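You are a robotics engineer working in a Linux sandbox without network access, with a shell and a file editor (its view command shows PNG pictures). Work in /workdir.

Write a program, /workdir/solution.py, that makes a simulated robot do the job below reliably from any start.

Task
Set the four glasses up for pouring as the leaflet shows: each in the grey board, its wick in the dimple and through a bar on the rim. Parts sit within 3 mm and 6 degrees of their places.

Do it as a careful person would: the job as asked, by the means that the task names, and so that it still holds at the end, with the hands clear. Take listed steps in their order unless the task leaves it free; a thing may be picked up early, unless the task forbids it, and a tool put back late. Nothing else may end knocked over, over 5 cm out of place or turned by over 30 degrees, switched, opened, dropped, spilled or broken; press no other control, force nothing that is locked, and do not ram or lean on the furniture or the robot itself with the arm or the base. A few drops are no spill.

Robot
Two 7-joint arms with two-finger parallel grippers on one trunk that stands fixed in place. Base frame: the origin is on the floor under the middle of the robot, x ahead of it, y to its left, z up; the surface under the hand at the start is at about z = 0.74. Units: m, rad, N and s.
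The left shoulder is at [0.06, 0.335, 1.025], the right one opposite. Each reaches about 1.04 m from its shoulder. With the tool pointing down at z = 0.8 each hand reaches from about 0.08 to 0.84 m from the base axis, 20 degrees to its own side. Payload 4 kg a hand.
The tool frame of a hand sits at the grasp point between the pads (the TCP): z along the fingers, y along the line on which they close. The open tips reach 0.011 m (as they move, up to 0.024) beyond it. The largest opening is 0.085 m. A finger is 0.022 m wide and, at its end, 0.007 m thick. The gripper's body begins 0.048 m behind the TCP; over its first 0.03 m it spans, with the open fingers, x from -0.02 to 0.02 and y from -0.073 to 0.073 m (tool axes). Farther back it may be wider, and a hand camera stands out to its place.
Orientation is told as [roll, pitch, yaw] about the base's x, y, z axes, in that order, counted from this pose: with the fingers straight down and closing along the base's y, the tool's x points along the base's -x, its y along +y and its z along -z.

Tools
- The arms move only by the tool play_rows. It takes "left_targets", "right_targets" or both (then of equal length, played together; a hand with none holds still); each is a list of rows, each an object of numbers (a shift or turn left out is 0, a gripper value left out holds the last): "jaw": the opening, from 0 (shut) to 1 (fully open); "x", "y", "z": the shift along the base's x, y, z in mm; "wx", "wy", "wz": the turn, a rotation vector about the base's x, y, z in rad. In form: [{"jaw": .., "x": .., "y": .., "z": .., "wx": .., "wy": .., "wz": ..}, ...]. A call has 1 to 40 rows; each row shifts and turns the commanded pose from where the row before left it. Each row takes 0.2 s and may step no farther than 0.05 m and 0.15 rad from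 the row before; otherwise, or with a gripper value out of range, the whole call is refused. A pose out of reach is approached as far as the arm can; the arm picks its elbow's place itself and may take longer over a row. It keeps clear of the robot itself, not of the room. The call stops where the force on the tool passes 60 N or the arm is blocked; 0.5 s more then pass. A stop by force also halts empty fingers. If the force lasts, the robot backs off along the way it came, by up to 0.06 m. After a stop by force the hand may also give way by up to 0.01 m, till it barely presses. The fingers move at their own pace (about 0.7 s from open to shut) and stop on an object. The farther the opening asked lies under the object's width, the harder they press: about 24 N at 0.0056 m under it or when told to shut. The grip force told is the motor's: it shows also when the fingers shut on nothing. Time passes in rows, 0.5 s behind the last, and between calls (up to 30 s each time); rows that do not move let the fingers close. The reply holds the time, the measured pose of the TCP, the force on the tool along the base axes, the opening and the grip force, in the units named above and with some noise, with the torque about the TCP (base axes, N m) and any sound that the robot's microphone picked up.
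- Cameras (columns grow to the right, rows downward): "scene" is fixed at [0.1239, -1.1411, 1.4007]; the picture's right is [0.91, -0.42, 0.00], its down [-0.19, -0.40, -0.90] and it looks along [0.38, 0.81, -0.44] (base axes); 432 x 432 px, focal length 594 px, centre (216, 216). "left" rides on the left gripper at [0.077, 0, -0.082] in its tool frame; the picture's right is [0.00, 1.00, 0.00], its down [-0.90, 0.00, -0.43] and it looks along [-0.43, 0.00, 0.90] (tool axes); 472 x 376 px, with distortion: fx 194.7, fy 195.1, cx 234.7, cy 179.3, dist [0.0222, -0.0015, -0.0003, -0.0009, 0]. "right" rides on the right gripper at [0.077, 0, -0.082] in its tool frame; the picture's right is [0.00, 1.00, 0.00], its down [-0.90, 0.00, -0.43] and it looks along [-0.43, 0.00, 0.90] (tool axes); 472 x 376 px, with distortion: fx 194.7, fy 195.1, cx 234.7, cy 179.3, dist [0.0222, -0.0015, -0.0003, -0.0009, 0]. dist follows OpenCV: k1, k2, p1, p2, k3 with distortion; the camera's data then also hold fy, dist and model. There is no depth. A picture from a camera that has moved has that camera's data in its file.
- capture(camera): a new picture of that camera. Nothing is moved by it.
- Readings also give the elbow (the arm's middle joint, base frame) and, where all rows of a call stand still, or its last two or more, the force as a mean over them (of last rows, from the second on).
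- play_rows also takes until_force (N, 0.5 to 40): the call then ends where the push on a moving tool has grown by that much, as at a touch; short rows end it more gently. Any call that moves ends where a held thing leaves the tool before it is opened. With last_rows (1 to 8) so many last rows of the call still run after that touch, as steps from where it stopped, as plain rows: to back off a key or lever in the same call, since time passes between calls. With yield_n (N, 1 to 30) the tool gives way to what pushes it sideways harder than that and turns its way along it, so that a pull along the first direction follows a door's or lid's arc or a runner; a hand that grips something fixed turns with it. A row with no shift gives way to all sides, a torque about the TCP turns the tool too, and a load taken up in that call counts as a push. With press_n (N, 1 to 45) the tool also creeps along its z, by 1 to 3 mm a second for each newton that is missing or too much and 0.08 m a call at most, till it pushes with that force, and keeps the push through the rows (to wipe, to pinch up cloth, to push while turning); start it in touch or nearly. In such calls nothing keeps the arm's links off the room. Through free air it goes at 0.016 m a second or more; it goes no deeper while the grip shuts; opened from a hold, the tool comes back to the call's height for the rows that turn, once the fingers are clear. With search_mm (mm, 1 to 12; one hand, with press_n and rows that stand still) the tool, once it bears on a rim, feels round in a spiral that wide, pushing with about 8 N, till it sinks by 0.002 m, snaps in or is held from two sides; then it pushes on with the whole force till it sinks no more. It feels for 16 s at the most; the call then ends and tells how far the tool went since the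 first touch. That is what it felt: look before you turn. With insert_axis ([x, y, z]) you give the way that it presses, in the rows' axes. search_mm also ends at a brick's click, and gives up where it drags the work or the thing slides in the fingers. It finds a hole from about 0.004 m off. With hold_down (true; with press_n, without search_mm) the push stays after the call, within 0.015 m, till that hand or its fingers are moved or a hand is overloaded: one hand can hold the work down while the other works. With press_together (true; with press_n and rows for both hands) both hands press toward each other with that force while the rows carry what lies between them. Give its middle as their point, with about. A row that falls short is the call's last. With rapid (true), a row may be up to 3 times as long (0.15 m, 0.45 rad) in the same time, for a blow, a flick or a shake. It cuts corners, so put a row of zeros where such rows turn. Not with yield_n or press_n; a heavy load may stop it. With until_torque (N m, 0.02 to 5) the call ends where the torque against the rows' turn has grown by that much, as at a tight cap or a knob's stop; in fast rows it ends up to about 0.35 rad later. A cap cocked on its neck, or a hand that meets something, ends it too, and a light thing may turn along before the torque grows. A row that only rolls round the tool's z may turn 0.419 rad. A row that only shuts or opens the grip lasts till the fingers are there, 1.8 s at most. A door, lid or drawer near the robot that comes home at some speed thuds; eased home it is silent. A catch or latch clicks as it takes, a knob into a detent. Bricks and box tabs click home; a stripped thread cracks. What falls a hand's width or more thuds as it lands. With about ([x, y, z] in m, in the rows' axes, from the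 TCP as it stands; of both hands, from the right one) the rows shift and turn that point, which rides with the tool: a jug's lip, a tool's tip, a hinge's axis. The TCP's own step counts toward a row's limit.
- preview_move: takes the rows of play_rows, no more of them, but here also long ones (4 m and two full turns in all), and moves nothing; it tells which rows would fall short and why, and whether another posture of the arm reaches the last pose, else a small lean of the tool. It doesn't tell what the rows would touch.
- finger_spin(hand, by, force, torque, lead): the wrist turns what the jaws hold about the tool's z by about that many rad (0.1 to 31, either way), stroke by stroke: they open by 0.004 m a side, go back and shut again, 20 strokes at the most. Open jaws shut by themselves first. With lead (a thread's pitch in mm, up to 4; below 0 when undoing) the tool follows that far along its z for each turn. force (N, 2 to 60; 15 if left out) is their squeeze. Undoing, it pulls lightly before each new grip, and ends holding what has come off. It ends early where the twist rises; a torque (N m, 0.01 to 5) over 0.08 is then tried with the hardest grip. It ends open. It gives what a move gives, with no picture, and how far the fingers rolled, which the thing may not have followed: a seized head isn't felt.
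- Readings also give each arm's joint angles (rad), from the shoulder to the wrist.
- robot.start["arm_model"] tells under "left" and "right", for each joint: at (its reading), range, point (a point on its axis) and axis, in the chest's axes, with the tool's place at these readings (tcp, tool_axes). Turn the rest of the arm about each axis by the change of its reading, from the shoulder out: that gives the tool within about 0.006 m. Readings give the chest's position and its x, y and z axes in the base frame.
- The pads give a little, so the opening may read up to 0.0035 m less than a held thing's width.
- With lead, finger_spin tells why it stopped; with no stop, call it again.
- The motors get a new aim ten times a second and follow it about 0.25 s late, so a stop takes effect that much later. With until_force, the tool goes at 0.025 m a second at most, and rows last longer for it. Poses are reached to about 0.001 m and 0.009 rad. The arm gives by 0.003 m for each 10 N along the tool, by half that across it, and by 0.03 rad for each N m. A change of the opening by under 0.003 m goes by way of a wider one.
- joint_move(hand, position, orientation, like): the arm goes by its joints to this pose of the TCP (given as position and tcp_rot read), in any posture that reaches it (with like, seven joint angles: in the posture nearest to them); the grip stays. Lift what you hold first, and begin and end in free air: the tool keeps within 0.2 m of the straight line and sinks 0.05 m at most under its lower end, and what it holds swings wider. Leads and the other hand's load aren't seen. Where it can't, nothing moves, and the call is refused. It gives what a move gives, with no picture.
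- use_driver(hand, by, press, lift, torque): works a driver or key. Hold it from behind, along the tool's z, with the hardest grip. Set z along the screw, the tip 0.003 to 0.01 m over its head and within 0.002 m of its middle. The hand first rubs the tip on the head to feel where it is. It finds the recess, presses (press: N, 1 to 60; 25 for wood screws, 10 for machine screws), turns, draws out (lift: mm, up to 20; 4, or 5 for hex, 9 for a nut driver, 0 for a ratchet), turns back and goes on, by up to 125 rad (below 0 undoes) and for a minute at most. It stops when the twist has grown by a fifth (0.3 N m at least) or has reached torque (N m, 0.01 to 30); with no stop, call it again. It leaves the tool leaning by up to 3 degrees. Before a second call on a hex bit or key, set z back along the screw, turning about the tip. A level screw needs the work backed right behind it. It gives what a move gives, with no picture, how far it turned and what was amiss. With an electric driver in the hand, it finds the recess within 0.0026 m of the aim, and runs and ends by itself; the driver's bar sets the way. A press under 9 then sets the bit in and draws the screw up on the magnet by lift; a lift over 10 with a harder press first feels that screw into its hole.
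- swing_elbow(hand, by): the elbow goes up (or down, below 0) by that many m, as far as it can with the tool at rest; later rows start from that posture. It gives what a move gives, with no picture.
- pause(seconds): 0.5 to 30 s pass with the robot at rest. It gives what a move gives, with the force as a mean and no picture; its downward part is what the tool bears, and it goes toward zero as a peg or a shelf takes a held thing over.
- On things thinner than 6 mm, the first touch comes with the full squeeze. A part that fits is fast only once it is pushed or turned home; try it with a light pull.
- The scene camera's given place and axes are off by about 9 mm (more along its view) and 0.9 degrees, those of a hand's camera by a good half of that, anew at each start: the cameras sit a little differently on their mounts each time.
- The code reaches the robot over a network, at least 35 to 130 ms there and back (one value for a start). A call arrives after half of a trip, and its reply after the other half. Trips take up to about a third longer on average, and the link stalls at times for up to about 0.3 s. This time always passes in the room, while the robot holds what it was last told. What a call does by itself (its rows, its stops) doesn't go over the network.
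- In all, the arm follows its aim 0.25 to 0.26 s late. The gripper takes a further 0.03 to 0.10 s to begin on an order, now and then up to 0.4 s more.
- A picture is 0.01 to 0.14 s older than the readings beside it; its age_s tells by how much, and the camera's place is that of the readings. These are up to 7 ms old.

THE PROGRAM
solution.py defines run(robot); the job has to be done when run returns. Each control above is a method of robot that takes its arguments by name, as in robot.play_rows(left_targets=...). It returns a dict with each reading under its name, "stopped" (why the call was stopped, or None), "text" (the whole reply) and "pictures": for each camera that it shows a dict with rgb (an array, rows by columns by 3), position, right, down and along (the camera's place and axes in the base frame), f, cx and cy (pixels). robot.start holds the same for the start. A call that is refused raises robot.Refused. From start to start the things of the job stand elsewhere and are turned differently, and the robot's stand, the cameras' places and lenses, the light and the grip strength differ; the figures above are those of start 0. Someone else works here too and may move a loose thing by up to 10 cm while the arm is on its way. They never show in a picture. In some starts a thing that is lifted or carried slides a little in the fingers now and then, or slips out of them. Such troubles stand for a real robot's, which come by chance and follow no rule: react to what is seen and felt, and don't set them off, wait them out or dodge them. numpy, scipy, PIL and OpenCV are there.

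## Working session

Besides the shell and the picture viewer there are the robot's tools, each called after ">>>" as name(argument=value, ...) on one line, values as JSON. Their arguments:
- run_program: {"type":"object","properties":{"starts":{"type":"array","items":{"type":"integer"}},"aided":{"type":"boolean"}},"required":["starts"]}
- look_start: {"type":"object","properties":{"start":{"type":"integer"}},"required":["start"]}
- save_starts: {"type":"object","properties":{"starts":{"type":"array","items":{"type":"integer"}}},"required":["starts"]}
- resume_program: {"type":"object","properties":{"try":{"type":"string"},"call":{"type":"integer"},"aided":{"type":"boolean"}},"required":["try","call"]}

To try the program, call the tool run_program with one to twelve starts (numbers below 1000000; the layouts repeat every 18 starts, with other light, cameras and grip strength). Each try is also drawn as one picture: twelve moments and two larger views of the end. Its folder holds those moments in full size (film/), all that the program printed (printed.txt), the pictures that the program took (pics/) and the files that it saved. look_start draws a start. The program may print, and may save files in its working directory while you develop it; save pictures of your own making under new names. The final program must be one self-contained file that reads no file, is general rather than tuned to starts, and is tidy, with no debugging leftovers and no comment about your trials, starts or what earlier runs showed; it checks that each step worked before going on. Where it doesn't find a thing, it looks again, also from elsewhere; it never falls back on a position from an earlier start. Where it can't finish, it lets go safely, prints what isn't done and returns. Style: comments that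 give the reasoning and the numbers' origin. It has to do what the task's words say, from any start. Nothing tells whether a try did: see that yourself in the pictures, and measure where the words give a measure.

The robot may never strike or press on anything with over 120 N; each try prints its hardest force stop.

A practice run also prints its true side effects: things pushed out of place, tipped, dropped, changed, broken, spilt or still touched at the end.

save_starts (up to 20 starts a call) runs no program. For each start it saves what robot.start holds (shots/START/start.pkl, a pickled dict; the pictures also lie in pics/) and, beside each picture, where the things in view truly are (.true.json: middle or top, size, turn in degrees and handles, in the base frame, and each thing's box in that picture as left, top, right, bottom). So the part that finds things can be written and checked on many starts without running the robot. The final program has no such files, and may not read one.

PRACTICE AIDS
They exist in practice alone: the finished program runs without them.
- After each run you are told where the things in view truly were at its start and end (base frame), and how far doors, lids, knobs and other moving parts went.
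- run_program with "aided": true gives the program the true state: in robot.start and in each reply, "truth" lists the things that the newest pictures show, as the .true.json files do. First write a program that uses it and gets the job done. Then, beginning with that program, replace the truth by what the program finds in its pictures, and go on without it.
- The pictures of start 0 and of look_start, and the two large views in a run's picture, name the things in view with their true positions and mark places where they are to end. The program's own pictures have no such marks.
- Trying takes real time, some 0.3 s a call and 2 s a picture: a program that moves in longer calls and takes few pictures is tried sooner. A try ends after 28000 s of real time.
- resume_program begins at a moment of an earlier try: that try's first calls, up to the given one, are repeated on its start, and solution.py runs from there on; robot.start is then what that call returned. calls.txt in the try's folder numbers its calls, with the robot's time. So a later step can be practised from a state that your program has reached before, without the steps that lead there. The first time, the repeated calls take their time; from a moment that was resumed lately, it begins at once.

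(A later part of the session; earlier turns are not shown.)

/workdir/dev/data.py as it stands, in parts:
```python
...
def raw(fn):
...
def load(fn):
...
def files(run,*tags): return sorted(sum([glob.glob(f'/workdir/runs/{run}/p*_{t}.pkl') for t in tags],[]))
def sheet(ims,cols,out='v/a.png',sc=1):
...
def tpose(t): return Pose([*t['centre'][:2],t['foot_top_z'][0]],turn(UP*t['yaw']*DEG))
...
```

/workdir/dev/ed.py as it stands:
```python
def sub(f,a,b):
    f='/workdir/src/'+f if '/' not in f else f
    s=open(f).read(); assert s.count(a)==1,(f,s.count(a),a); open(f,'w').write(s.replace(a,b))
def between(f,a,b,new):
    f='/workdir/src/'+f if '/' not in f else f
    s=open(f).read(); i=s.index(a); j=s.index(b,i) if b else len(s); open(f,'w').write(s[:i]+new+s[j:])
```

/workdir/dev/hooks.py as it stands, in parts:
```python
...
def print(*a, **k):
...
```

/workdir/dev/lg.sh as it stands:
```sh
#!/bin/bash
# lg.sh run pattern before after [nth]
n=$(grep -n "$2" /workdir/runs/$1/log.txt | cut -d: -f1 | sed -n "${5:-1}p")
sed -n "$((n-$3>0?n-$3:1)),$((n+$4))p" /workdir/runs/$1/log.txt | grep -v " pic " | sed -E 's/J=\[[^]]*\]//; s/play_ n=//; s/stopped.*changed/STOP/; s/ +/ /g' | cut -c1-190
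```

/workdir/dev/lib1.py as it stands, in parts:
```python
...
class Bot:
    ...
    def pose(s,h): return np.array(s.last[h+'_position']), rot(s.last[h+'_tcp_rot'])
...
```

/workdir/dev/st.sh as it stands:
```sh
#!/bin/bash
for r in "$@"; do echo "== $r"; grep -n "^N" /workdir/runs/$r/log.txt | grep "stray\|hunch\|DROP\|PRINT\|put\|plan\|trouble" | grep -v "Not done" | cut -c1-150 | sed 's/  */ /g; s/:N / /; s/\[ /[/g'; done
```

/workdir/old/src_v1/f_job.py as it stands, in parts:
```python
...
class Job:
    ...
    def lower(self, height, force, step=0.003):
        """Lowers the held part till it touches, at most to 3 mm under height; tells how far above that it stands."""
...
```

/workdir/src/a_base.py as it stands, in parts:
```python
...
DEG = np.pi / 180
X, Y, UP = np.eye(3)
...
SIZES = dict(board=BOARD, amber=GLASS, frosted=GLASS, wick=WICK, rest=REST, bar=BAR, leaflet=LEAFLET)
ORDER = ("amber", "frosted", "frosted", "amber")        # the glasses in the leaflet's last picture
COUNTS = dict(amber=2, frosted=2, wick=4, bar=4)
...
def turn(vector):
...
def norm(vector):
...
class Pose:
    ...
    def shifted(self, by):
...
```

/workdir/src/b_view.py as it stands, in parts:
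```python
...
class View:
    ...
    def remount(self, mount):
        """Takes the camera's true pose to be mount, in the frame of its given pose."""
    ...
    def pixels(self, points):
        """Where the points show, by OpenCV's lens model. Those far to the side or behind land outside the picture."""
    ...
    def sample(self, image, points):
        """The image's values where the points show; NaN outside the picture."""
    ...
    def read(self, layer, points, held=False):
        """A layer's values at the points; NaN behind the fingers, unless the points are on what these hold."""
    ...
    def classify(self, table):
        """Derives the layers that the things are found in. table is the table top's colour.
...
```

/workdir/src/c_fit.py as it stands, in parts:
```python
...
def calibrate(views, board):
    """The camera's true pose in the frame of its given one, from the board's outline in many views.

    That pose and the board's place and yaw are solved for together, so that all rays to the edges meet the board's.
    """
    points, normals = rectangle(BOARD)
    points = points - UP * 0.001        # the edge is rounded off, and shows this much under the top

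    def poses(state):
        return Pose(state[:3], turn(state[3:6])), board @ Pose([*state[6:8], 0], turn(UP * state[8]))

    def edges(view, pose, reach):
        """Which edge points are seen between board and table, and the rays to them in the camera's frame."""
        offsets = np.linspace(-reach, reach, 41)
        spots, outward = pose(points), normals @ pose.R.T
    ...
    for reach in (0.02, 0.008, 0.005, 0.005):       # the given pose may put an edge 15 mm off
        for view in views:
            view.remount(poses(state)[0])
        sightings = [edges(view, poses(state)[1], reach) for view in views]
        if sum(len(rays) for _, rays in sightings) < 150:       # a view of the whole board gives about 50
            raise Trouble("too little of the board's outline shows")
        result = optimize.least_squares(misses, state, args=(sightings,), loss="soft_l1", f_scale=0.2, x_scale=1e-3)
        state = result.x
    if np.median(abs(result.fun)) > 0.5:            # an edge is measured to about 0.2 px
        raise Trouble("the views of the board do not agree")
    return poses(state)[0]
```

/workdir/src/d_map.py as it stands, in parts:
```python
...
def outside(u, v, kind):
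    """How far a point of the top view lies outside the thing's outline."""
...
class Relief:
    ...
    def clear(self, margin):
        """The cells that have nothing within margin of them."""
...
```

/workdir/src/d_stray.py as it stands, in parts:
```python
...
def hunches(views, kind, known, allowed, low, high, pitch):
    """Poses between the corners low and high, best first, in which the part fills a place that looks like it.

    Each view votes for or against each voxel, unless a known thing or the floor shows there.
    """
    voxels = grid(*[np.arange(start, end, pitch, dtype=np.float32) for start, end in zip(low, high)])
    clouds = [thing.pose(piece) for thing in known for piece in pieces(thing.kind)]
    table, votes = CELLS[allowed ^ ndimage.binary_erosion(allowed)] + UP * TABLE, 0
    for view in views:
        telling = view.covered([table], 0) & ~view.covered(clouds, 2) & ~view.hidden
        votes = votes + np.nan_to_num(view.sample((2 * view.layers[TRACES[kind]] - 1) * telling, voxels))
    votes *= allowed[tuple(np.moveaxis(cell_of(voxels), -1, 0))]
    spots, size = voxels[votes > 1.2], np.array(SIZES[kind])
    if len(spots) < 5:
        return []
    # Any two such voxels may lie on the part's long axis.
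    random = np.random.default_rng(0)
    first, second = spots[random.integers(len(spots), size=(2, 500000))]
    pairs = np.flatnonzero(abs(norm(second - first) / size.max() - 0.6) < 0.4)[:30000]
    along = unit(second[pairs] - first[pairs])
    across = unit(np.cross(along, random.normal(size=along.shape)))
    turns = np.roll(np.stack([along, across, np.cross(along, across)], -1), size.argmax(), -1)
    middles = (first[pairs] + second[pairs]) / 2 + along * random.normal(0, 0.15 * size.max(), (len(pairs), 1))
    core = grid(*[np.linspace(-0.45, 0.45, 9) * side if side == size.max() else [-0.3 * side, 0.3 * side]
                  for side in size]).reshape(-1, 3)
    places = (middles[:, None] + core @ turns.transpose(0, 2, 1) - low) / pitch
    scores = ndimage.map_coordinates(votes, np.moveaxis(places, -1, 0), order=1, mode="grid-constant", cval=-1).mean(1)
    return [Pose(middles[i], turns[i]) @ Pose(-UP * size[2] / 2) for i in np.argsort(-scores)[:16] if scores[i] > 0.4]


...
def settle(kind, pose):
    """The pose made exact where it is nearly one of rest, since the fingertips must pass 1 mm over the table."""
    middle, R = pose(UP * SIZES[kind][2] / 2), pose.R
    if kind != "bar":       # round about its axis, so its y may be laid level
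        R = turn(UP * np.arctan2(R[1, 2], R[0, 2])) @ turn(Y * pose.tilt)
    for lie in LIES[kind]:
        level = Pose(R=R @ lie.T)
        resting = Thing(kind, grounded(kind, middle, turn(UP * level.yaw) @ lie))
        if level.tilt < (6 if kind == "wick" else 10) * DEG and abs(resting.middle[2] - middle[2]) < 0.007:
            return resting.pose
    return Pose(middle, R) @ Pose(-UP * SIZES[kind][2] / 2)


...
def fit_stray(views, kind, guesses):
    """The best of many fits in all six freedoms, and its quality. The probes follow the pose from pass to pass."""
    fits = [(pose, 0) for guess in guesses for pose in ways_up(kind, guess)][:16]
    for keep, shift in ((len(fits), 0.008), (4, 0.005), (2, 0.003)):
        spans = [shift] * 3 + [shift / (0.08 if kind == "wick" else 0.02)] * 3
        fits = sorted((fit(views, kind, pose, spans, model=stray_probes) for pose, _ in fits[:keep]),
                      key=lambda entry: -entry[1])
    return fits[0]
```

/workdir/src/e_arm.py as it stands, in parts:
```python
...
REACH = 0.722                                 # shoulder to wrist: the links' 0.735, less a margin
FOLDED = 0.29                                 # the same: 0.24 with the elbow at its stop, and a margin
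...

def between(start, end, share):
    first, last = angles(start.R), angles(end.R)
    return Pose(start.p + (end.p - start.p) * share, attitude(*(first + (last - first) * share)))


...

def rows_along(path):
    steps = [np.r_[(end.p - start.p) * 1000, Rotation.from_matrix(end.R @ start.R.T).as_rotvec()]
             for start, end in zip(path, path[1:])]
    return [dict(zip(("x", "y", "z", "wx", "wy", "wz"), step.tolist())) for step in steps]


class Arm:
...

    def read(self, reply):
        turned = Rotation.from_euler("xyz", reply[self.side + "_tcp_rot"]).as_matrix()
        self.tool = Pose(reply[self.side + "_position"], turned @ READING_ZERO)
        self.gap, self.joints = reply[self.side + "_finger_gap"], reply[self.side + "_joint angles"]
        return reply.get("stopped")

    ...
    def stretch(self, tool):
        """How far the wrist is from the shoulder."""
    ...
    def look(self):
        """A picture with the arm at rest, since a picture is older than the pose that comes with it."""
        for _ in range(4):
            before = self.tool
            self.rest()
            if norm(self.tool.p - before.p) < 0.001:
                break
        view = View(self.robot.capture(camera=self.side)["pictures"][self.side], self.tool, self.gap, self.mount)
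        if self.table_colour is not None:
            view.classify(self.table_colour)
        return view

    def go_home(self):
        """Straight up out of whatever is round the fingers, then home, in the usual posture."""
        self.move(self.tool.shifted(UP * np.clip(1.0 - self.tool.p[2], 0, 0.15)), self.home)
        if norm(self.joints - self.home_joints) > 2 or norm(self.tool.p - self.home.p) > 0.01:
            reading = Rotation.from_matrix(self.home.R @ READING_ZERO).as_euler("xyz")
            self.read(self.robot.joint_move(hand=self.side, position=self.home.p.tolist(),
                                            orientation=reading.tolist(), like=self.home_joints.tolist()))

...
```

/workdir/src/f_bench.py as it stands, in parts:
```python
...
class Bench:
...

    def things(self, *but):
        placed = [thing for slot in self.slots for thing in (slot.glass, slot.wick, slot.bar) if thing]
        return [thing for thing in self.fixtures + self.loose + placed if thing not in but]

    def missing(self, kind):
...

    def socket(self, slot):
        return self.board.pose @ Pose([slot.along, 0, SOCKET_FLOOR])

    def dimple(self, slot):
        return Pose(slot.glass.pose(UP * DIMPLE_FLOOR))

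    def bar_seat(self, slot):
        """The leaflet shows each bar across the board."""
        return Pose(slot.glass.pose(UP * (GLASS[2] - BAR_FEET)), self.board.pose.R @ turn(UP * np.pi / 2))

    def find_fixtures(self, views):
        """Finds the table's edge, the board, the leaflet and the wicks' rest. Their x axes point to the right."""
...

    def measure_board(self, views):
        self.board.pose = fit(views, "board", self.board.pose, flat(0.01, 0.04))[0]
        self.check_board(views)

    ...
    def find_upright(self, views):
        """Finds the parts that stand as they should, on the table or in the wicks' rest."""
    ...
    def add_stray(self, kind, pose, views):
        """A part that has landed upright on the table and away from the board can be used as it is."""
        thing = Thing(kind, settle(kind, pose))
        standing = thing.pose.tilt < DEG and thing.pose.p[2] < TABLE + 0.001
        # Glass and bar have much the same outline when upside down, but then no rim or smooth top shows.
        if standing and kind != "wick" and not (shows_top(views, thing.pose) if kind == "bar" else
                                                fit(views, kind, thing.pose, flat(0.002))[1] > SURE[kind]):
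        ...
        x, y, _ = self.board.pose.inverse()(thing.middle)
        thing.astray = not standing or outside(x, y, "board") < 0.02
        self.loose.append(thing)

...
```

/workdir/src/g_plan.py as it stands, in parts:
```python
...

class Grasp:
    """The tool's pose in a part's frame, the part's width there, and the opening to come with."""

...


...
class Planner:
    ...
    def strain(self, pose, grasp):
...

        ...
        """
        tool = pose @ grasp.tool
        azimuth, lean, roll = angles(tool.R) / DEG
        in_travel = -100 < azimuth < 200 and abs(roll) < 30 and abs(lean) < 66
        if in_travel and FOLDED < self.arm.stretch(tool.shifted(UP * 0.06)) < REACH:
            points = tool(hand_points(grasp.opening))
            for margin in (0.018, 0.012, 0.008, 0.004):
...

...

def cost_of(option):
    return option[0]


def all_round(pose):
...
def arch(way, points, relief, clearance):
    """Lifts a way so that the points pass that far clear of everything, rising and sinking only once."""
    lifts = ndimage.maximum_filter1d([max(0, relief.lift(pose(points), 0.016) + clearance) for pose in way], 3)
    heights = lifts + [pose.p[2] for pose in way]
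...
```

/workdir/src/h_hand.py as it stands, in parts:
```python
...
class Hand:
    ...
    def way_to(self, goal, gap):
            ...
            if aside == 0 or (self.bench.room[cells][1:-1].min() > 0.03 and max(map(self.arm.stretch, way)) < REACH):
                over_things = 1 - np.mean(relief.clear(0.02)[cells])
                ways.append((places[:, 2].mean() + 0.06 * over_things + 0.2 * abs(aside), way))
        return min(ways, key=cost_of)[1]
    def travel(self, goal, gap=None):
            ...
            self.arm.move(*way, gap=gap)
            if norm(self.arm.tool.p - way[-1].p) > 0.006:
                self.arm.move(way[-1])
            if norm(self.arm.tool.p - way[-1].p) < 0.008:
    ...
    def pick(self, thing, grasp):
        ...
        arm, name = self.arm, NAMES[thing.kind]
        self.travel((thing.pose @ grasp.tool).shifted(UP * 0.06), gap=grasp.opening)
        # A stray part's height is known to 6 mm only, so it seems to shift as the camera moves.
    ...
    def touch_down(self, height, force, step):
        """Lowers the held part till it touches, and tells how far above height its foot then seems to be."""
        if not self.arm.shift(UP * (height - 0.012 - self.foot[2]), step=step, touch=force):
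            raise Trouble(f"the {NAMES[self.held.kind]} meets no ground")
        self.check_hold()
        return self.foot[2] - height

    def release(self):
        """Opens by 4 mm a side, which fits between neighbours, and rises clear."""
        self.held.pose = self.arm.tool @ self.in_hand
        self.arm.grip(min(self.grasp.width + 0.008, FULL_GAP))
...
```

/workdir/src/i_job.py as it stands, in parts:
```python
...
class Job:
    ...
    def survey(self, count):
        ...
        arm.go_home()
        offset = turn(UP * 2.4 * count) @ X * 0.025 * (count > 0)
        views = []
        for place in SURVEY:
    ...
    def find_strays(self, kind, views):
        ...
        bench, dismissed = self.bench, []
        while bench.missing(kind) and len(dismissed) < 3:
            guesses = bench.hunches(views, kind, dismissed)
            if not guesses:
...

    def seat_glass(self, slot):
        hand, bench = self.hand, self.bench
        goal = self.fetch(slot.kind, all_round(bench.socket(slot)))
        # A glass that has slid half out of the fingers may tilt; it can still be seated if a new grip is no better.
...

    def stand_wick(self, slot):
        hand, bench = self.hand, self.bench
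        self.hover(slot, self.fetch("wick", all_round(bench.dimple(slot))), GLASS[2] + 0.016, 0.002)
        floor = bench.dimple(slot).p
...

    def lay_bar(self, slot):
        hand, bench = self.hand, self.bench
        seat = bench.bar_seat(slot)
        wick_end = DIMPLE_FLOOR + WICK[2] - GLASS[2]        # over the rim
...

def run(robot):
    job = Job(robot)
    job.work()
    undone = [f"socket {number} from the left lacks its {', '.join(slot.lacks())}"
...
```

```bash
cd /workdir; export OMP_NUM_THREADS=1; cat > dev/tequal.py <<'E'
import sys,glob,pickle,numpy as np
def env(d):
    G={}
    for f in sorted(glob.glob(d+'/*.py')): exec(compile(open(f).read(),f,'exec'),G)
    return G
out=[]
for d in sys.argv[1:3]:
    G=env(d); res=[]
    for run in ['030_start40','029_start33','028_start19']:
        vs=[]
        for fn in sorted(glob.glob(f'/workdir/runs/{run}/p0*_survey.pkl'))[:6]+sorted(glob.glob(f'/workdir/runs/{run}/p0*_calibrate_camera.pkl'))[:6]:
            o=pickle.load(open(fn,'rb'))
            tool=G['Pose'](o['right_position'],G['Rotation'].from_euler('xyz',o['right_tcp_rot']).as_matrix()@np.diag([-1.,1,-1]))
            vs.append(G['View'](o['pictures']['right'],tool,o['right_finger_gap'],G['Pose']()))
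        tc=G['table_colour'](vs[:6]); [v.classify(tc) for v in vs]
        b=G['Bench'](); b.find_fixtures(vs[:6])
        ls=G['optimize'].least_squares; keep=[]
        class O:
            @staticmethod
            def least_squares(*a,**k): r=ls(*a,**k); keep.append(r); return r
        G['optimize'],real=O,G['optimize']
        m=G['calibrate'](vs,b.board.pose); G['optimize']=real; [v.remount(m) for v in vs]
        print(run,len(keep[-1].fun),np.median(abs(keep[-1].fun)).round(3),(m.p*1e3).round(2))
        b.find_fixtures(vs[:6]); b.measure_board(vs[:6]); b.find_upright(vs[:6])
        res.append(np.array(sorted([t.pose.p.tolist() for t in b.things()]+[b.socket(s).p.tolist() for s in b.slots[:1]])))
    out.append(res)
for a,b in zip(*out): print(a.shape,b.shape,abs(a-b).max()*1e3)
print([t for t in o['truth'] if 'board' in t['name']])
E
python3 dev/tequal.py old/src_030 src; python3 - <<'E'
import cv2,glob
print(glob.glob('/workdir/v/*leaf*'))
E
```

```text
030_start40 770 0.095 [ 3.4  -6.69 -1.45]
029_start33 741 0.076 [-0.64  2.56 -7.45]
028_start19 721 0.111 [ 4.67 -5.44  2.22]
030_start40 789 0.096 [ 3.39 -6.69 -1.45]
029_start33 724 0.077 [-0.66  2.55 -7.45]
028_start19 733 0.11 [ 4.68 -5.42  2.23]
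(16, 3) (16, 3) 0.19855731908136054
(16, 3) (16, 3) 0.9606052931879772
(16, 3) (16, 3) 0.23912053640900988
[{'name': 'pouring board', 'centre': [0.63, -0.22, 0.752], 'size': [0.33, 0.092, 0.025], 'yaw': -90.0, 'tilt': 0, 'foot_top_z': [0.74, 0.765]}]
[]
```

```bash
cd /workdir; export OMP_NUM_THREADS=1; python3 - <<'E'
exec(open('dev/ed.py').read())
sub('c_fit.py','# the edge is rounded off, and shows this much under the top','# the edge shows about this much under the top')
sub('c_fit.py','an edge is measured to about 0.2 px','an edge is measured to about 0.1 px')
E
cat > dev/tleaf.py <<'E'
exec(open('/workdir/dev/data.py').read())
best=[]
for f in files('030_start58','survey','calibrate_camera','inspect'):
    v=raw(f); t=[t for t in v.truth if t['name']=='leaflet']
    if not t: continue
    P=tpose(t[0]); u,h=np.meshgrid(np.linspace(-.21,.21,840),np.linspace(.29,0,580))
    pts=P(np.stack([u,-.1+h*np.sin(25*DEG),.01+h*np.cos(25*DEG)],-1))
    im=np.stack([v.sample(v.rgb[...,i],pts) for i in (2,1,0)],-1)
    px=v.pixels(pts); best.append((np.isfinite(im).mean()*np.linalg.norm(px[290,0]-px[290,-1]),im))
best.sort(key=lambda e:-e[0]); sheet([b[1] for b in best[:2]],2)
E
python3 dev/tleaf.py; ls v | head -50
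```

```text
a.png
b.png
c.png
s0.png
scenes0.png
scenes1.png
```

View /workdir/v/a.png

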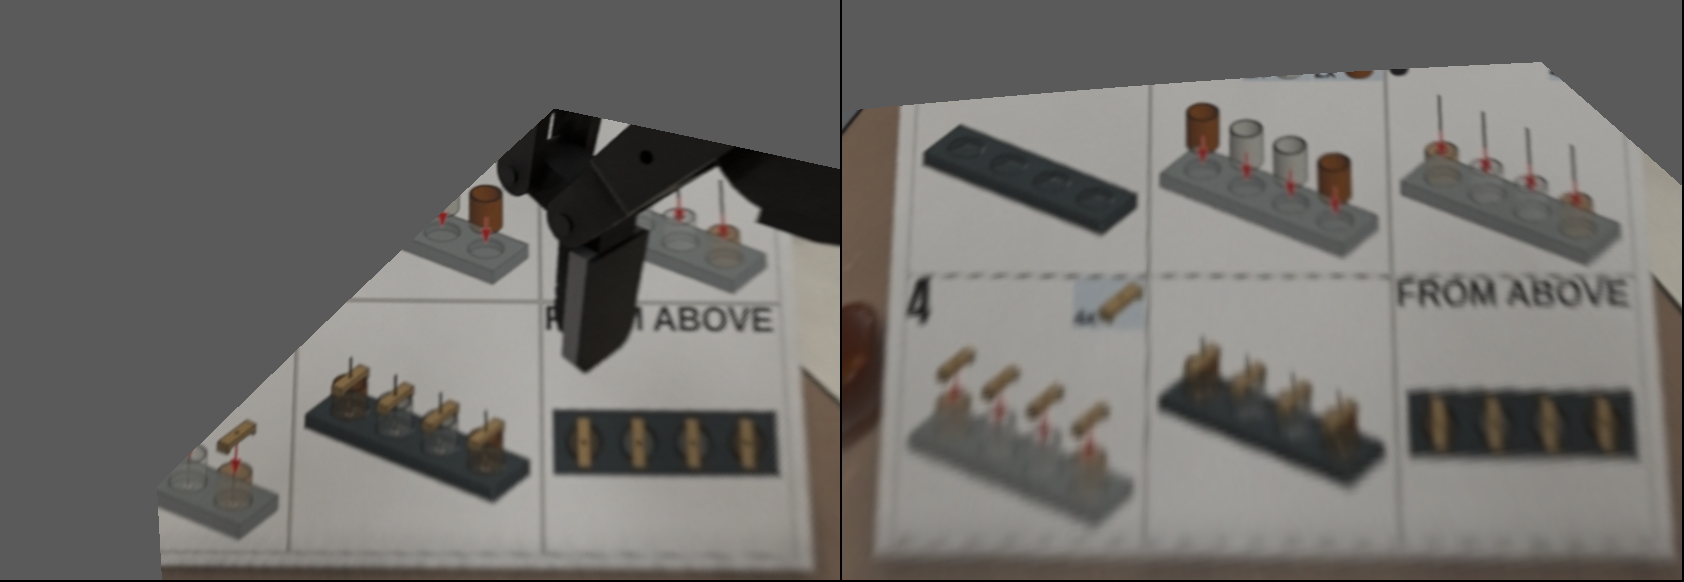

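```bash
cd /workdir; export OMP_NUM_THREADS=1; python3 - <<'E'
exec(open('dev/ed.py').read())
sub('a_base.py',"# the glasses in the leaflet's last picture","# the glasses in the leaflet's second step")
# strays
sub('d_stray.py','''    spots, size = voxels[votes > 1.2], np.array(SIZES[kind])
''','''    spots, size = voxels[votes > 1.2], np.array(SIZES[kind])        # it takes two views to fix a place
''')
sub('d_stray.py','''    # Any two such voxels may lie on the part's long axis.
''','''    # Any two such voxels may lie on the part's long axis. A pose scores the mean vote within the part's core.
''')
sub('d_stray.py','''    """The pose made exact where it is nearly one of rest, since the fingertips must pass 1 mm over the table."""
''','''    """The pose made exact where it is nearly one of rest, since the fingertips must pass 1 mm over the table.

    Nearly means within what a free fit may be off: 7 mm in height and 10 degrees, less for the long wick.
    """
''')
sub('d_stray.py','''        spans = [shift] * 3 + [shift / (0.08 if kind == "wick" else 0.02)] * 3
''','''        spans = [shift] * 3 + [shift / (0.08 if kind == "wick" else 0.02)] * 3      # turns that move its ends as far
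''')
# arm
sub('e_arm.py','''def between(start, end, share):
''','''def between(start, end, share):
    """A pose on the way. Going by the angles keeps the last joint off its stop, which the shortest turn may not."""
''')
sub('e_arm.py','''def rows_along(path):
''','''def rows_along(path):
    """The rows for play_rows that lead from each pose to the next."""
''')
sub('e_arm.py','''    def read(self, reply):
''','''    def read(self, reply):
        """Takes in the readings, and returns why the call was stopped, if it was."""
''')
sub('e_arm.py','''        for _ in range(4):
            before = self.tool
''','''        for _ in range(4):      # the arm follows 0.25 s late, so one rest is mostly enough
            before = self.tool
''')
sub('e_arm.py','''        if norm(self.joints - self.home_joints) > 2 or''','''        # Postures of the same kind differ by about 1 rad; a flipped wrist or elbow is 3 rad away and more.
        if norm(self.joints - self.home_joints) > 2 or''')
# bench
sub('f_bench.py','''    def things(self, *but):
''','''    def things(self, *but):
        """All that is known to be on the table, but those."""
''')
sub('f_bench.py','''    def socket(self, slot):
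''','''    def socket(self, slot):
        """Where the slot's glass is to stand."""
''')
sub('f_bench.py','''    def dimple(self, slot):
''','''    def dimple(self, slot):
        """Where its wick is to stand."""
''')
sub('f_bench.py','''        """The leaflet shows each bar across the board."""
''','''        """Where its bar is to lie: on the rim and, as the leaflet shows it, across the board."""
''')
sub('f_bench.py','''    def measure_board(self, views):
''','''    def measure_board(self, views):
        """The map tells the board's pose to a few cells and degrees; the fit makes that less than 1 mm."""
''')
sub('f_bench.py','''        thing.astray = not standing or outside(x, y, "board") < 0.02
''','''        thing.astray = not standing or outside(x, y, "board") < 0.02       # room for a finger
''')
# plan
sub('g_plan.py','''        in_travel = -100 < azimuth < 200 and abs(roll) < 30 and abs(lean) < 66
''','''        in_travel = -100 < azimuth < 200 and abs(roll) < 30 and abs(lean) < 66      # what the wrist's joints allow
''')
sub('g_plan.py','''        if in_travel and FOLDED < self.arm.stretch(tool.shifted(UP * 0.06)) < REACH:
''','''        if in_travel and FOLDED < self.arm.stretch(tool.shifted(UP * APPROACH)) < REACH:
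''')
sub('g_plan.py','''class Grasp:
''','''APPROACH = 0.06     # a grasp is come at from this far above, with the tips over any glass


class Grasp:
''')
sub('g_plan.py','''def cost_of(option):
    return option[0]
''','''def cost_of(option):
    """Options are tuples that begin with their cost."""
    return option[0]
''')
sub('g_plan.py','''    """Lifts a way so that the points pass that far clear of everything, rising and sinking only once."""
''','''    """Lifts a way so that the points pass that far over all within 16 mm of them, rising and sinking only once.

    The 16 mm are the way's step, so that nothing slips through between two poses.
    """
''')
# hand
sub('h_hand.py','.shifted(UP * 0.06), gap=grasp.opening)','.shifted(UP * APPROACH), gap=grasp.opening)')
sub('h_hand.py','''                over_things = 1 - np.mean(relief.clear(0.02)[cells])
''','''                # The cost is the mean height; being over things counts as 6 cm more, a detour as a fifth of its width.
                over_things = 1 - np.mean(relief.clear(0.02)[cells])
''')
sub('h_hand.py','''            if norm(self.arm.tool.p - way[-1].p) > 0.006:
''','''            # After a long way the arm lags by a few millimetres, which the measured steps that follow take out.
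            if norm(self.arm.tool.p - way[-1].p) > 0.006:
''')
sub('h_hand.py','''        """Lowers the held part till it touches, and tells how far above height its foot then seems to be."""
''','''        """Lowers the held part till it touches, and tells how far above height its foot then seems to be.

        It feels down to 12 mm under height, in case the part has been pushed up in the fingers.
        """
''')
sub('h_hand.py','''        """Opens by 4 mm a side, which fits between neighbours, and rises clear."""
''','''        """Opens by 4 mm a side, which fits between neighbours, and rises clear of a wick's end."""
''')
# job
sub('i_job.py','''        offset = turn(UP * 2.4 * count) @ X * 0.025 * (count > 0)
''','''        offset = turn(UP * 2.4 * count) @ X * 0.025 * (count > 0)       # 2.4 rad, the golden angle, never repeats
''')
sub('i_job.py','''        while bench.missing(kind) and len(dismissed) < 3:
''','''        while bench.missing(kind) and len(dismissed) < 3:       # after that, a new survey is the better bet
''')
sub('i_job.py','''    def seat_glass(self, slot):
        hand''','''    def seat_glass(self, slot):
        """Brings a glass to 3 mm over the board, then feels it down to the socket's floor, 13 mm lower."""
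        hand''')
sub('i_job.py','''    def stand_wick(self, slot):
        hand''','''    def stand_wick(self, slot):
        """Stands a wick's tab in the dimple. The forces are the least that the sensor's noise of 0.5 N allows."""
        hand''')
sub('i_job.py','''    def lay_bar(self, slot):
        hand''','''    def lay_bar(self, slot):
        """Threads a bar on the wick and lays it on the rim, aiming anew 3 mm before each of the two meets it."""
        hand''')
sub('i_job.py','''def run(robot):
''','''def run(robot):
    """Does the job, and says what is left undone."""
''')
E
./build.sh dev "ROUNDS = 12"; awk 'length>120{print FILENAME": "FNR}' src/*.py
```

```text
1728 solution.py
```

>>> run_program(starts=[200,201,203,204,205], aided=true)

```text
start 200: the program ran to its end; ended at 901 s after 561 calls; force stops 0; side effects: none; picture: runs/031_start200/film.png
truly, at the start (base frame, m): amber glass middle [0.728, -0.107, 0.769], turned -159.0 degrees; tabbed wick middle [0.457, -0.123, 0.795], turned -70.0 degrees; wick bar middle [0.629, -0.546, 0.747], turned -143.0 degrees; frosted glass middle [0.624, 0.078, 0.769], turned -116.0 degrees; tabbed wick middle [0.472, -0.162, 0.795], turned -70.0 degrees; wick bar middle [0.72, -0.487, 0.747], turned -131.0 degrees; frosted glass middle [0.467, -0.027, 0.769], turned 116.0 degrees; tabbed wick middle [0.486, -0.201, 0.795], turned -70.0 degrees; wick bar middle [0.53, -0.336, 0.747], turned -110.0 degrees; amber glass middle [0.526, 0.067, 0.769], turned -76.0 degrees; tabbed wick middle [0.501, -0.241, 0.795], turned -70.0 degrees; wick bar middle [0.601, -0.471, 0.747], turned 159.0 degrees; wick rest middle [0.479, -0.182, 0.746], turned -70.0 degrees; gift tray middle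 [0.602, 0.325, 0.755], turned -90.0 degrees; pouring board middle [0.63, -0.22, 0.752], turned -90.0 degrees; purple wax rose middle [0.82, 0.28, 0.759], turned -90.0 degrees
truly, at the end (base frame, m): amber glass middle [0.631, -0.1, 0.781], turned -159.0 degrees; tabbed wick middle [0.631, -0.101, 0.803], turned -40.0 degrees; wick bar middle [0.631, -0.339, 0.811], turned -180.0 degrees; frosted glass middle [0.631, -0.26, 0.781], turned -76.0 degrees; tabbed wick middle [0.631, -0.179, 0.803], turned -41.0 degrees; wick bar middle [0.63, -0.261, 0.811], turned 180.0 degrees; frosted glass middle [0.63, -0.18, 0.781], turned 161.0 degrees; tabbed wick middle [0.631, -0.261, 0.803], turned -41.0 degrees; wick bar middle [0.63, -0.101, 0.811], turned 179.0 degrees; amber glass middle [0.631, -0.34, 0.781], turned -31.0 degrees; tabbed wick middle [0.631, -0.34, 0.804], turned -71.0 degrees; wick bar middle [0.63, -0.179, 0.811], turned 180.0 degrees; wick rest middle [0.479, -0.181, 0.746], turned -69.0 degrees; pouring board middle [0.63, -0.22, 0.752], turned -90.0 degrees; gift tray middle [0.602, 0.325, 0.755], turned -90.0 degrees
Setback: the wick has slid in the fingers
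All four glasses are set up.

start 201: the program ran to its end; ended at 1085 s after 673 calls; force stops 0; side effects: none; picture: runs/031_start201/film.png
truly, at the start (base frame, m): amber glass middle [0.756, 0.033, 0.769], turned -109.0 degrees; tabbed wick middle [0.591, -0.262, 0.795], turned -90.0 degrees; wick bar middle [0.516, -0.298, 0.747], turned 8.0 degrees; frosted glass middle [0.486, -0.062, 0.769], turned 63.0 degrees; tabbed wick middle [0.591, -0.304, 0.795], turned -90.0 degrees; wick bar middle [0.569, -0.5, 0.747], turned -96.0 degrees; frosted glass middle [0.573, -0.055, 0.769], turned 146.0 degrees; tabbed wick middle [0.59, -0.346, 0.795], turned -90.0 degrees; wick bar middle [0.699, -0.464, 0.747], turned 67.0 degrees; amber glass middle [0.505, 0.028, 0.769], turned -117.0 degrees; tabbed wick middle [0.59, -0.388, 0.795], turned -90.0 degrees; wick bar middle [0.72, -0.553, 0.747], turned 14.0 degrees; wick rest middle [0.59, -0.325, 0.746], turned -90.0 degrees; pouring board middle [0.68, -0.22, 0.752], turned -90.0 degrees; gift tray middle [0.652, 0.325, 0.755], turned -90.0 degrees
truly, at the end (base frame, m): amber glass middle [0.681, -0.1, 0.781], turned -123.0 degrees; tabbed wick middle [0.681, -0.1, 0.803], turned -45.0 degrees; wick bar middle [0.681, -0.099, 0.811], turned 0.0 degrees; frosted glass middle [0.681, -0.26, 0.781], turned 106.0 degrees; tabbed wick middle [0.679, -0.181, 0.803], turned -45.0 degrees; wick bar middle [0.68, -0.34, 0.811], turned -180.0 degrees; frosted glass middle [0.68, -0.181, 0.781], turned -169.0 degrees; tabbed wick middle [0.681, -0.259, 0.804], turned -54.0 degrees; wick bar middle [0.679, -0.181, 0.811], turned 0.0 degrees; amber glass middle [0.68, -0.34, 0.781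], turned -136.0 degrees; tabbed wick middle [0.68, -0.34, 0.803], turned -91.0 degrees; wick bar middle [0.68, -0.259, 0.811], turned 0.0 degrees; wick rest middle [0.59, -0.325, 0.746], turned -90.0 degrees; pouring board middle [0.68, -0.22, 0.752], turned -90.0 degrees
Setback: the frosted glass is not where it was
Setback: stopped in row 15 (right hand): the held thing left the tool; the commanded pose is now the measured one
Setback: stopped in row 10 (right hand): the held thing left the tool; the commanded pose is now the measured one
All four glasses are set up.

start 203: the program ran to its end; ended at 658 s after 419 calls; force stops 0; side effects: none; picture: runs/031_start203/film.png
truly, at the start (base frame, m): amber glass middle [0.478, -0.006, 0.769], turned -94.0 degrees; tabbed wick middle [0.46, -0.115, 0.795], turned -74.0 degrees; wick bar middle [0.688, -0.406, 0.747], turned 11.0 degrees; frosted glass middle [0.482, 0.197, 0.769], turned 164.0 degrees; tabbed wick middle [0.471, -0.155, 0.795], turned -74.0 degrees; wick bar middle [0.541, -0.471, 0.747], turned -65.0 degrees; frosted glass middle [0.605, 0.12, 0.769], turned 35.0 degrees; tabbed wick middle [0.483, -0.195, 0.795], turned -74.0 degrees; wick bar middle [0.504, -0.335, 0.747], turned 138.0 degrees; amber glass middle [0.689, 0.146, 0.769], turned 12.0 degrees; tabbed wick middle [0.495, -0.236, 0.795], turned -74.0 degrees; wick bar middle [0.623, -0.349, 0.747], turned -96.0 degrees; wick rest middle [0.477, -0.175, 0.746], turned -74.0 degrees; pouring board middle [0.63, -0.12, 0.752], turned -90.0 degrees; gift tray middle [0.602, 0.425, 0.755], turned -90.0 degrees
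truly, at the end (base frame, m): amber glass middle [0.63, 0.0, 0.781], turned -95.0 degrees; tabbed wick middle [0.63, 0.0, 0.803], turned -44.0 degrees; wick bar middle [0.63, -0.08, 0.811], turned 0.0 degrees; frosted glass middle [0.63, -0.16, 0.781], turned -152.0 degrees; tabbed wick middle [0.629, -0.079, 0.803], turned -44.0 degrees; wick bar middle [0.63, -0.239, 0.811], turned 0.0 degrees; frosted glass middle [0.629, -0.08, 0.781], turned 76.0 degrees; tabbed wick middle [0.63, -0.16, 0.803], turned -44.0 degrees; wick bar middle [0.63, 0.0, 0.811], turned -180.0 degrees; amber glass middle [0.63, -0.24, 0.781], turned 27.0 degrees; tabbed wick middle [0.63, -0.239, 0.803], turned -74.0 degrees; wick bar middle [0.63, -0.16, 0.811], turned 180.0 degrees; wick rest middle [0.477, -0.175, 0.746], turned -74.0 degrees; pouring board middle [0.63, -0.12, 0.752], turned -90.0 degrees; gift tray middle [0.602, 0.425, 0.755], turned -90.0 degrees
All four glasses are set up.

start 204: the program ran to its end; ended at 716 s after 449 calls; force stops 0; side effects: none; picture: runs/031_start204/film.png
truly, at the start (base frame, m): amber glass middle [0.569, 0.14, 0.769], turned -23.0 degrees; tabbed wick middle [0.62, -0.191, 0.795], turned -103.0 degrees; wick bar middle [0.729, -0.412, 0.747], turned 3.0 degrees; frosted glass middle [0.592, -0.028, 0.769], turned -52.0 degrees; tabbed wick middle [0.61, -0.232, 0.795], turned -103.0 degrees; wick bar middle [0.847, -0.346, 0.747], turned -78.0 degrees; frosted glass middle [0.69, 0.097, 0.769], turned 174.0 degrees; tabbed wick middle [0.601, -0.273, 0.795], turned -103.0 degrees; wick bar middle [0.61, -0.445, 0.747], turned 134.0 degrees; amber glass middle [0.886, 0.122, 0.769], turned -131.0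 degrees; tabbed wick middle [0.592, -0.314, 0.795], turned -103.0 degrees; wick bar middle [0.53, -0.389, 0.747], turned -106.0 degrees; wick rest middle [0.606, -0.252, 0.746], turned -103.0 degrees; pouring board middle [0.73, -0.17, 0.752], turned -90.0 degrees; gift tray middle [0.702, 0.375, 0.755], turned -90.0 degrees
truly, at the end (base frame, m): amber glass middle [0.731, -0.051, 0.781], turned -23.0 degrees; tabbed wick middle [0.732, -0.051, 0.803], turned -162.0 degrees; wick bar middle [0.731, -0.051, 0.811], turned 0.0 degrees; frosted glass middle [0.73, -0.13, 0.781], turned -7.0 degrees; tabbed wick middle [0.731, -0.13, 0.804], turned -42.0 degrees; wick bar middle [0.73, -0.129, 0.811], turned 0.0 degrees; frosted glass middle [0.73, -0.211, 0.781], turned -142.0 degrees; tabbed wick middle [0.73, -0.211, 0.804], turned -163.0 degrees; wick bar middle [0.729, -0.21, 0.811], turned -180.0 degrees; amber glass middle [0.731, -0.29, 0.781], turned -116.0 degrees; tabbed wick middle [0.731, -0.291, 0.803], turned -103.0 degrees; wick bar middle [0.73, -0.29, 0.811], turned -180.0 degrees; wick rest middle [0.605, -0.252, 0.746], turned -103.0 degrees; pouring board middle [0.73, -0.17, 0.752], turned -90.0 degrees
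All four glasses are set up.

start 205: the program ran to its end; ended at 673 s after 433 calls; force stops 0; side effects: none; picture: runs/031_start205/film.png
truly, at the start (base frame, m): amber glass middle [0.547, 0.066, 0.769], turned -150.0 degrees; tabbed wick middle [0.554, -0.142, 0.795], turned -104.0 degrees; wick bar middle [0.649, -0.373, 0.747], turned 79.0 degrees; frosted glass middle [0.659, 0.183, 0.769], turned -65.0 degrees; tabbed wick middle [0.544, -0.183, 0.795], turned -104.0 degrees; wick bar middle [0.526, -0.384, 0.747], turned -2.0 degrees; frosted glass middle [0.57, 0.197, 0.769], turned 179.0 degrees; tabbed wick middle [0.534, -0.224, 0.795], turned -104.0 degrees; wick bar middle [0.831, -0.357, 0.747], turned -17.0 degrees; amber glass middle [0.695, 0.097, 0.769], turned -125.0 degrees; tabbed wick middle [0.524, -0.265, 0.795], turned -104.0 degrees; wick bar middle [0.576, -0.462, 0.747], turned 19.0 degrees; wick rest middle [0.539, -0.203, 0.746], turned -104.0 degrees; pouring board middle [0.68, -0.12, 0.752], turned -90.0 degrees; gift tray middle [0.652, 0.425, 0.755], turned -90.0 degrees; purple wax rose middle [0.87, 0.38, 0.759], turned -90.0 degrees
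truly, at the end (base frame, m): amber glass middle [0.681, -0.24, 0.781], turned -106.0 degrees; tabbed wick middle [0.681, 0.0, 0.803], turned -43.0 degrees; wick bar middle [0.68, -0.161, 0.811], turned 0.0 degrees; frosted glass middle [0.68, -0.08, 0.781], turned -54.0 degrees; tabbed wick middle [0.679, -0.08, 0.803], turned -164.0 degrees; wick bar middle [0.68, -0.08, 0.811], turned 0.0 degrees; frosted glass middle [0.681, -0.16, 0.781], turned -135.0 degrees; tabbed wick middle [0.682, -0.24, 0.803], turned -104.0 degrees; wick bar middle [0.68, 0.0, 0.811], turned 0.0 degrees; amber glass middle [0.681, 0.0, 0.781], turned 175.0 degrees; tabbed wick middle [0.68, -0.16, 0.804], turned -133.0 degrees; wick bar middle [0.681, -0.241, 0.811], turned 0.0 degrees; wick rest middle [0.539, -0.204, 0.746], turned -104.0 degrees; pouring board middle [0.68, -0.12, 0.752], turned -90.0 degrees; gift tray middle [0.652, 0.425, 0.755], turned -90.0 degrees
All four glasses are set up.
```

```bash
cd /workdir; dev/st.sh 031_start200 031_start201 | cut -c1-140; dev/lg.sh 031_start201 "PRINT Setback" 8 3 2;  dev/lg.sh 031_start201 "PRINT Setback" 8 3 3; grep -h cpu runs/031*/log.txt
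```

```text
== 031_start200
48 plan amber [728.2 -106.8 740. ] [0. 15. -0.] 0.05
84 plan frosted [466.9 -26.2 740. ] [0. 15. -0.] 0.05
121 plan frosted [623.2 78.3 740. ] [0. 15. -0.] 0.05
166 plan amber [526.7 66.6 740. ] [0. 15. -0.] 0.05
203 plan wick [458.6 -122.5 748. ] [-30. 15. -0.] 0.003
244 plan wick [472.8 -161.3 748. ] [-30. 15. -0.] 0.003
287 plan wick [486.6 -200.7 748. ] [-30. 15. -0.] 0.003
319 plan wick [501.3 -240.4 748. ] [0. 15. -0.] 0.003
337 PRINT Setback: the wick has slid in the fingers
338 put wick [492. -456. 740.] tilt 0 [-0.1 15.1 -0.3]
398 plan wick [490. -454.1 740. ] [0. 15. -0.] 0.003
433 plan bar [530.9 -335.6 740. ] [69.4 15. -0. ] 0.018
473 plan bar [601. -469.3 740. ] [-21.8 15. -0. ] 0.018
514 plan bar [719.5 -485.3 740. ] [50.2 15. -0. ] 0.018
562 plan bar [629.4 -544.5 740. ] [37. 15. -0.] 0.018
629 PRINT All four glasses are set up.
== 031_start201
43 plan amber [754. 32.8 740. ] [15. 15. -0.] 0.05
82 plan frosted [571.6 -54.4 740. ] [0. 15. -0.] 0.05
123 plan frosted [485. -60.7 740. ] [30. 15. 0.] 0.05
127 PRINT Setback: the frosted glass is not where it was
180 plan frosted [496.2 -112.4 740. ] [0. 15. -0.] 0.05
212 plan amber [504.9 28.1 740. ] [0. 15. -0.] 0.05
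229 PRINT Setback: stopped in row 15 (right hand): the held thing left the tool; the commanded pose is now the measured one
283 plan amber [552.8 -21.3 740. ] [0. 15. -0.] 0.05
316 plan wick [589.8 -261.7 748. ] [-60. 15. 0.] 0.003
354 plan wick [588.9 -303. 748. ] [-45. 15. -0.] 0.003
397 plan wick [588.9 -345.7 748. ] [-60. 15. 0.] 0.003
427 plan wick [588.9 -386.7 748. ] [0. 15. -0.] 0.003
467 plan bar [516. -296.9 740. ] [8.3 15. -0. ] 0.018
520 plan bar [698. -463.1 740. ] [67.1 15. -0. ] 0.018
565 plan bar [719. -551.9 740. ] [14.3 15. -0. ] 0.018
608 plan bar [568.7 -499.4 740. ] [85.9 15. -0. ] 0.018
623 PRINT Setback: stopped in row 10 (right hand): the held thing left the tool; the commanded pose is now the measured one
673 plan bar [543.3 -461.7 740. ] [74.4 15. -0. ] 0.018
747 PRINT All four glasses are set up.
 #201 3 t=327.0 [503. 27.2 787.6] [-0.3 14.9 -0.2] gap=75.0 F=[0.6, -0.3, 0.3] cmd [0.4 0.4 0.2] 
 #202 3 t=328.2 [503. 29.8 787.7] [-0.3 14.9 -0.2] gap=75.0 F=[-0.5, 0.0, 0.3] cmd [ 0.4 0.5 -0.4] 
 #203 3 t=329.5 [503.4 28.2 786.7] [-0.3 14.9 -0.2] gap=75.0 F=[0.0, 0.4, -0.4] cmd [ 0.8 -1.7 -1. ] 
 #204 1 t=331.2 [503.3 28. 786.7] [-0.3 14.9 -0.3] gap=49.6 F=[0.6, -0.2, -0.5] cmd [0 0 0] 
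 #205 4 t=332.6 [503.4 26.6 812.1] [-0.3 14.9 -0.2] gap=49.6 F=[0.8, 0.9, -0.4] cmd [ 0. 0. 25.] HELD amber [-1. 0.5 0.6] tilt 0
N look_at_load amber [503.8 26.7 762.7] tilt 0 d=4.3 q=0.65 err [-1.2 0.9 -2.3] ttilt 0
 #208 29 t=337.6 [ 580.3 -130.2 822.8] [-32.4 15. 0.2] gap=0.0 F=[0.3, -2.0, 2.9] stopped in row 15 (right hand): the held thing left the tool cmd [ 175.8 -365.5 77.3] HELD amber [ 98.9 30.1
N PRINT Setback: stopped in row 15 (right hand): the held thing left the tool; the commanded pose is now the measured one
 #210 12 t=342.1 [ 458.4 -251.5 1031. ] [-0. 25.2 -0.1] gap=0.0 F=[-0.6, 0.3, 0.3] cmd [-118.9 -121.7 208.7] 
 #211 joint n=0 t=346.7 [ 459.8 -249.9 1029.5] [ 0.2 25. -0.1] gap=0.0 F=[0.4, 0.6, -0.8] cmd [0 0 0] 
 #212 7 t=348.9 [ 463.9 -471.8 1029.4] [ 0.1 25.2 0.1] gap=84.6 F=[-0.3, -0.2, 0.0] cmd [ 2.4 -225. 0.5] 
N refind bar [ 569.1 -499.7 740. ] tilt 0 d=0.3 q=0.66 err [0.1 0.3 0.5] ttilt 0 dyaw -0.2
 #554 3 t=899.3 [ 569.8 -503.5 774.7] [83.4 15. -0. ] gap=34.6 F=[-0.1, -0.1, 0.2] cmd [ 2.5 0.3 -0.5] 
 #555 3 t=900.5 [ 569.1 -504.7 773.2] [83.4 15. -0. ] gap=34.6 F=[0.2, -0.2, -0.9] cmd [-1.2 -0.6 -1.5] 
 #556 3 t=901.9 [ 568.6 -502.6 773.1] [83.4 15. -0. ] gap=34.6 F=[0.0, -0.2, -0.3] cmd [-0.2 0.3 -0. ] 
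 #557 3 t=903.2 [ 569. -504. 773.] [83.4 15. -0. ] gap=34.6 F=[-0.3, 0.1, 0.9] cmd [ 0. -0.8 0. ] 
 #558 1 t=904.2 [ 568.9 -504. 773. ] [83.4 15. -0. ] gap=17.9 F=[-0.8, -0.1, 0.4] cmd [0 0 0] 
 #559 4 t=905.6 [ 569.5 -504.3 797.3] [83.4 15. -0. ] gap=17.9 F=[-0.4, 0.3, 0.3] cmd [ 0. 0. 25.] HELD bar [ 0. -1. 0.2] tilt 0
 #560 25 t=908.2 [ 507.2 -411.7 803.5] [62.9 15.3 0.1] gap=0.0 F=[1.1, 1.1, -0.5] stopped in row 10 (right hand): the held thing left the tool cmd [ 92. 205.4 100.7] HELD bar [ 34.8 -54.3 -3
N PRINT Setback: stopped in row 10 (right hand): the held thing left the tool; the commanded pose is now the measured one
 #562 17 t=913.8 [ 461.1 -250.1 1030.4] [-0.4 25.2 -0.3] gap=0.0 F=[-1.0, 0.1, -0.2] cmd [-47.6 163.5 226.7] 
 #563 6 t=915.6 [ 474. -432.7 1027.4] [ 0. 24.8 0.2] gap=84.9 F=[-0.2, 0.1, -0.7] cmd [ 14.1 -180.1 -0.4] 
cpu 35.54208826
cpu 52.072484124999995
cpu 25.383888853
cpu 25.282775231
cpu 25.069639907
```

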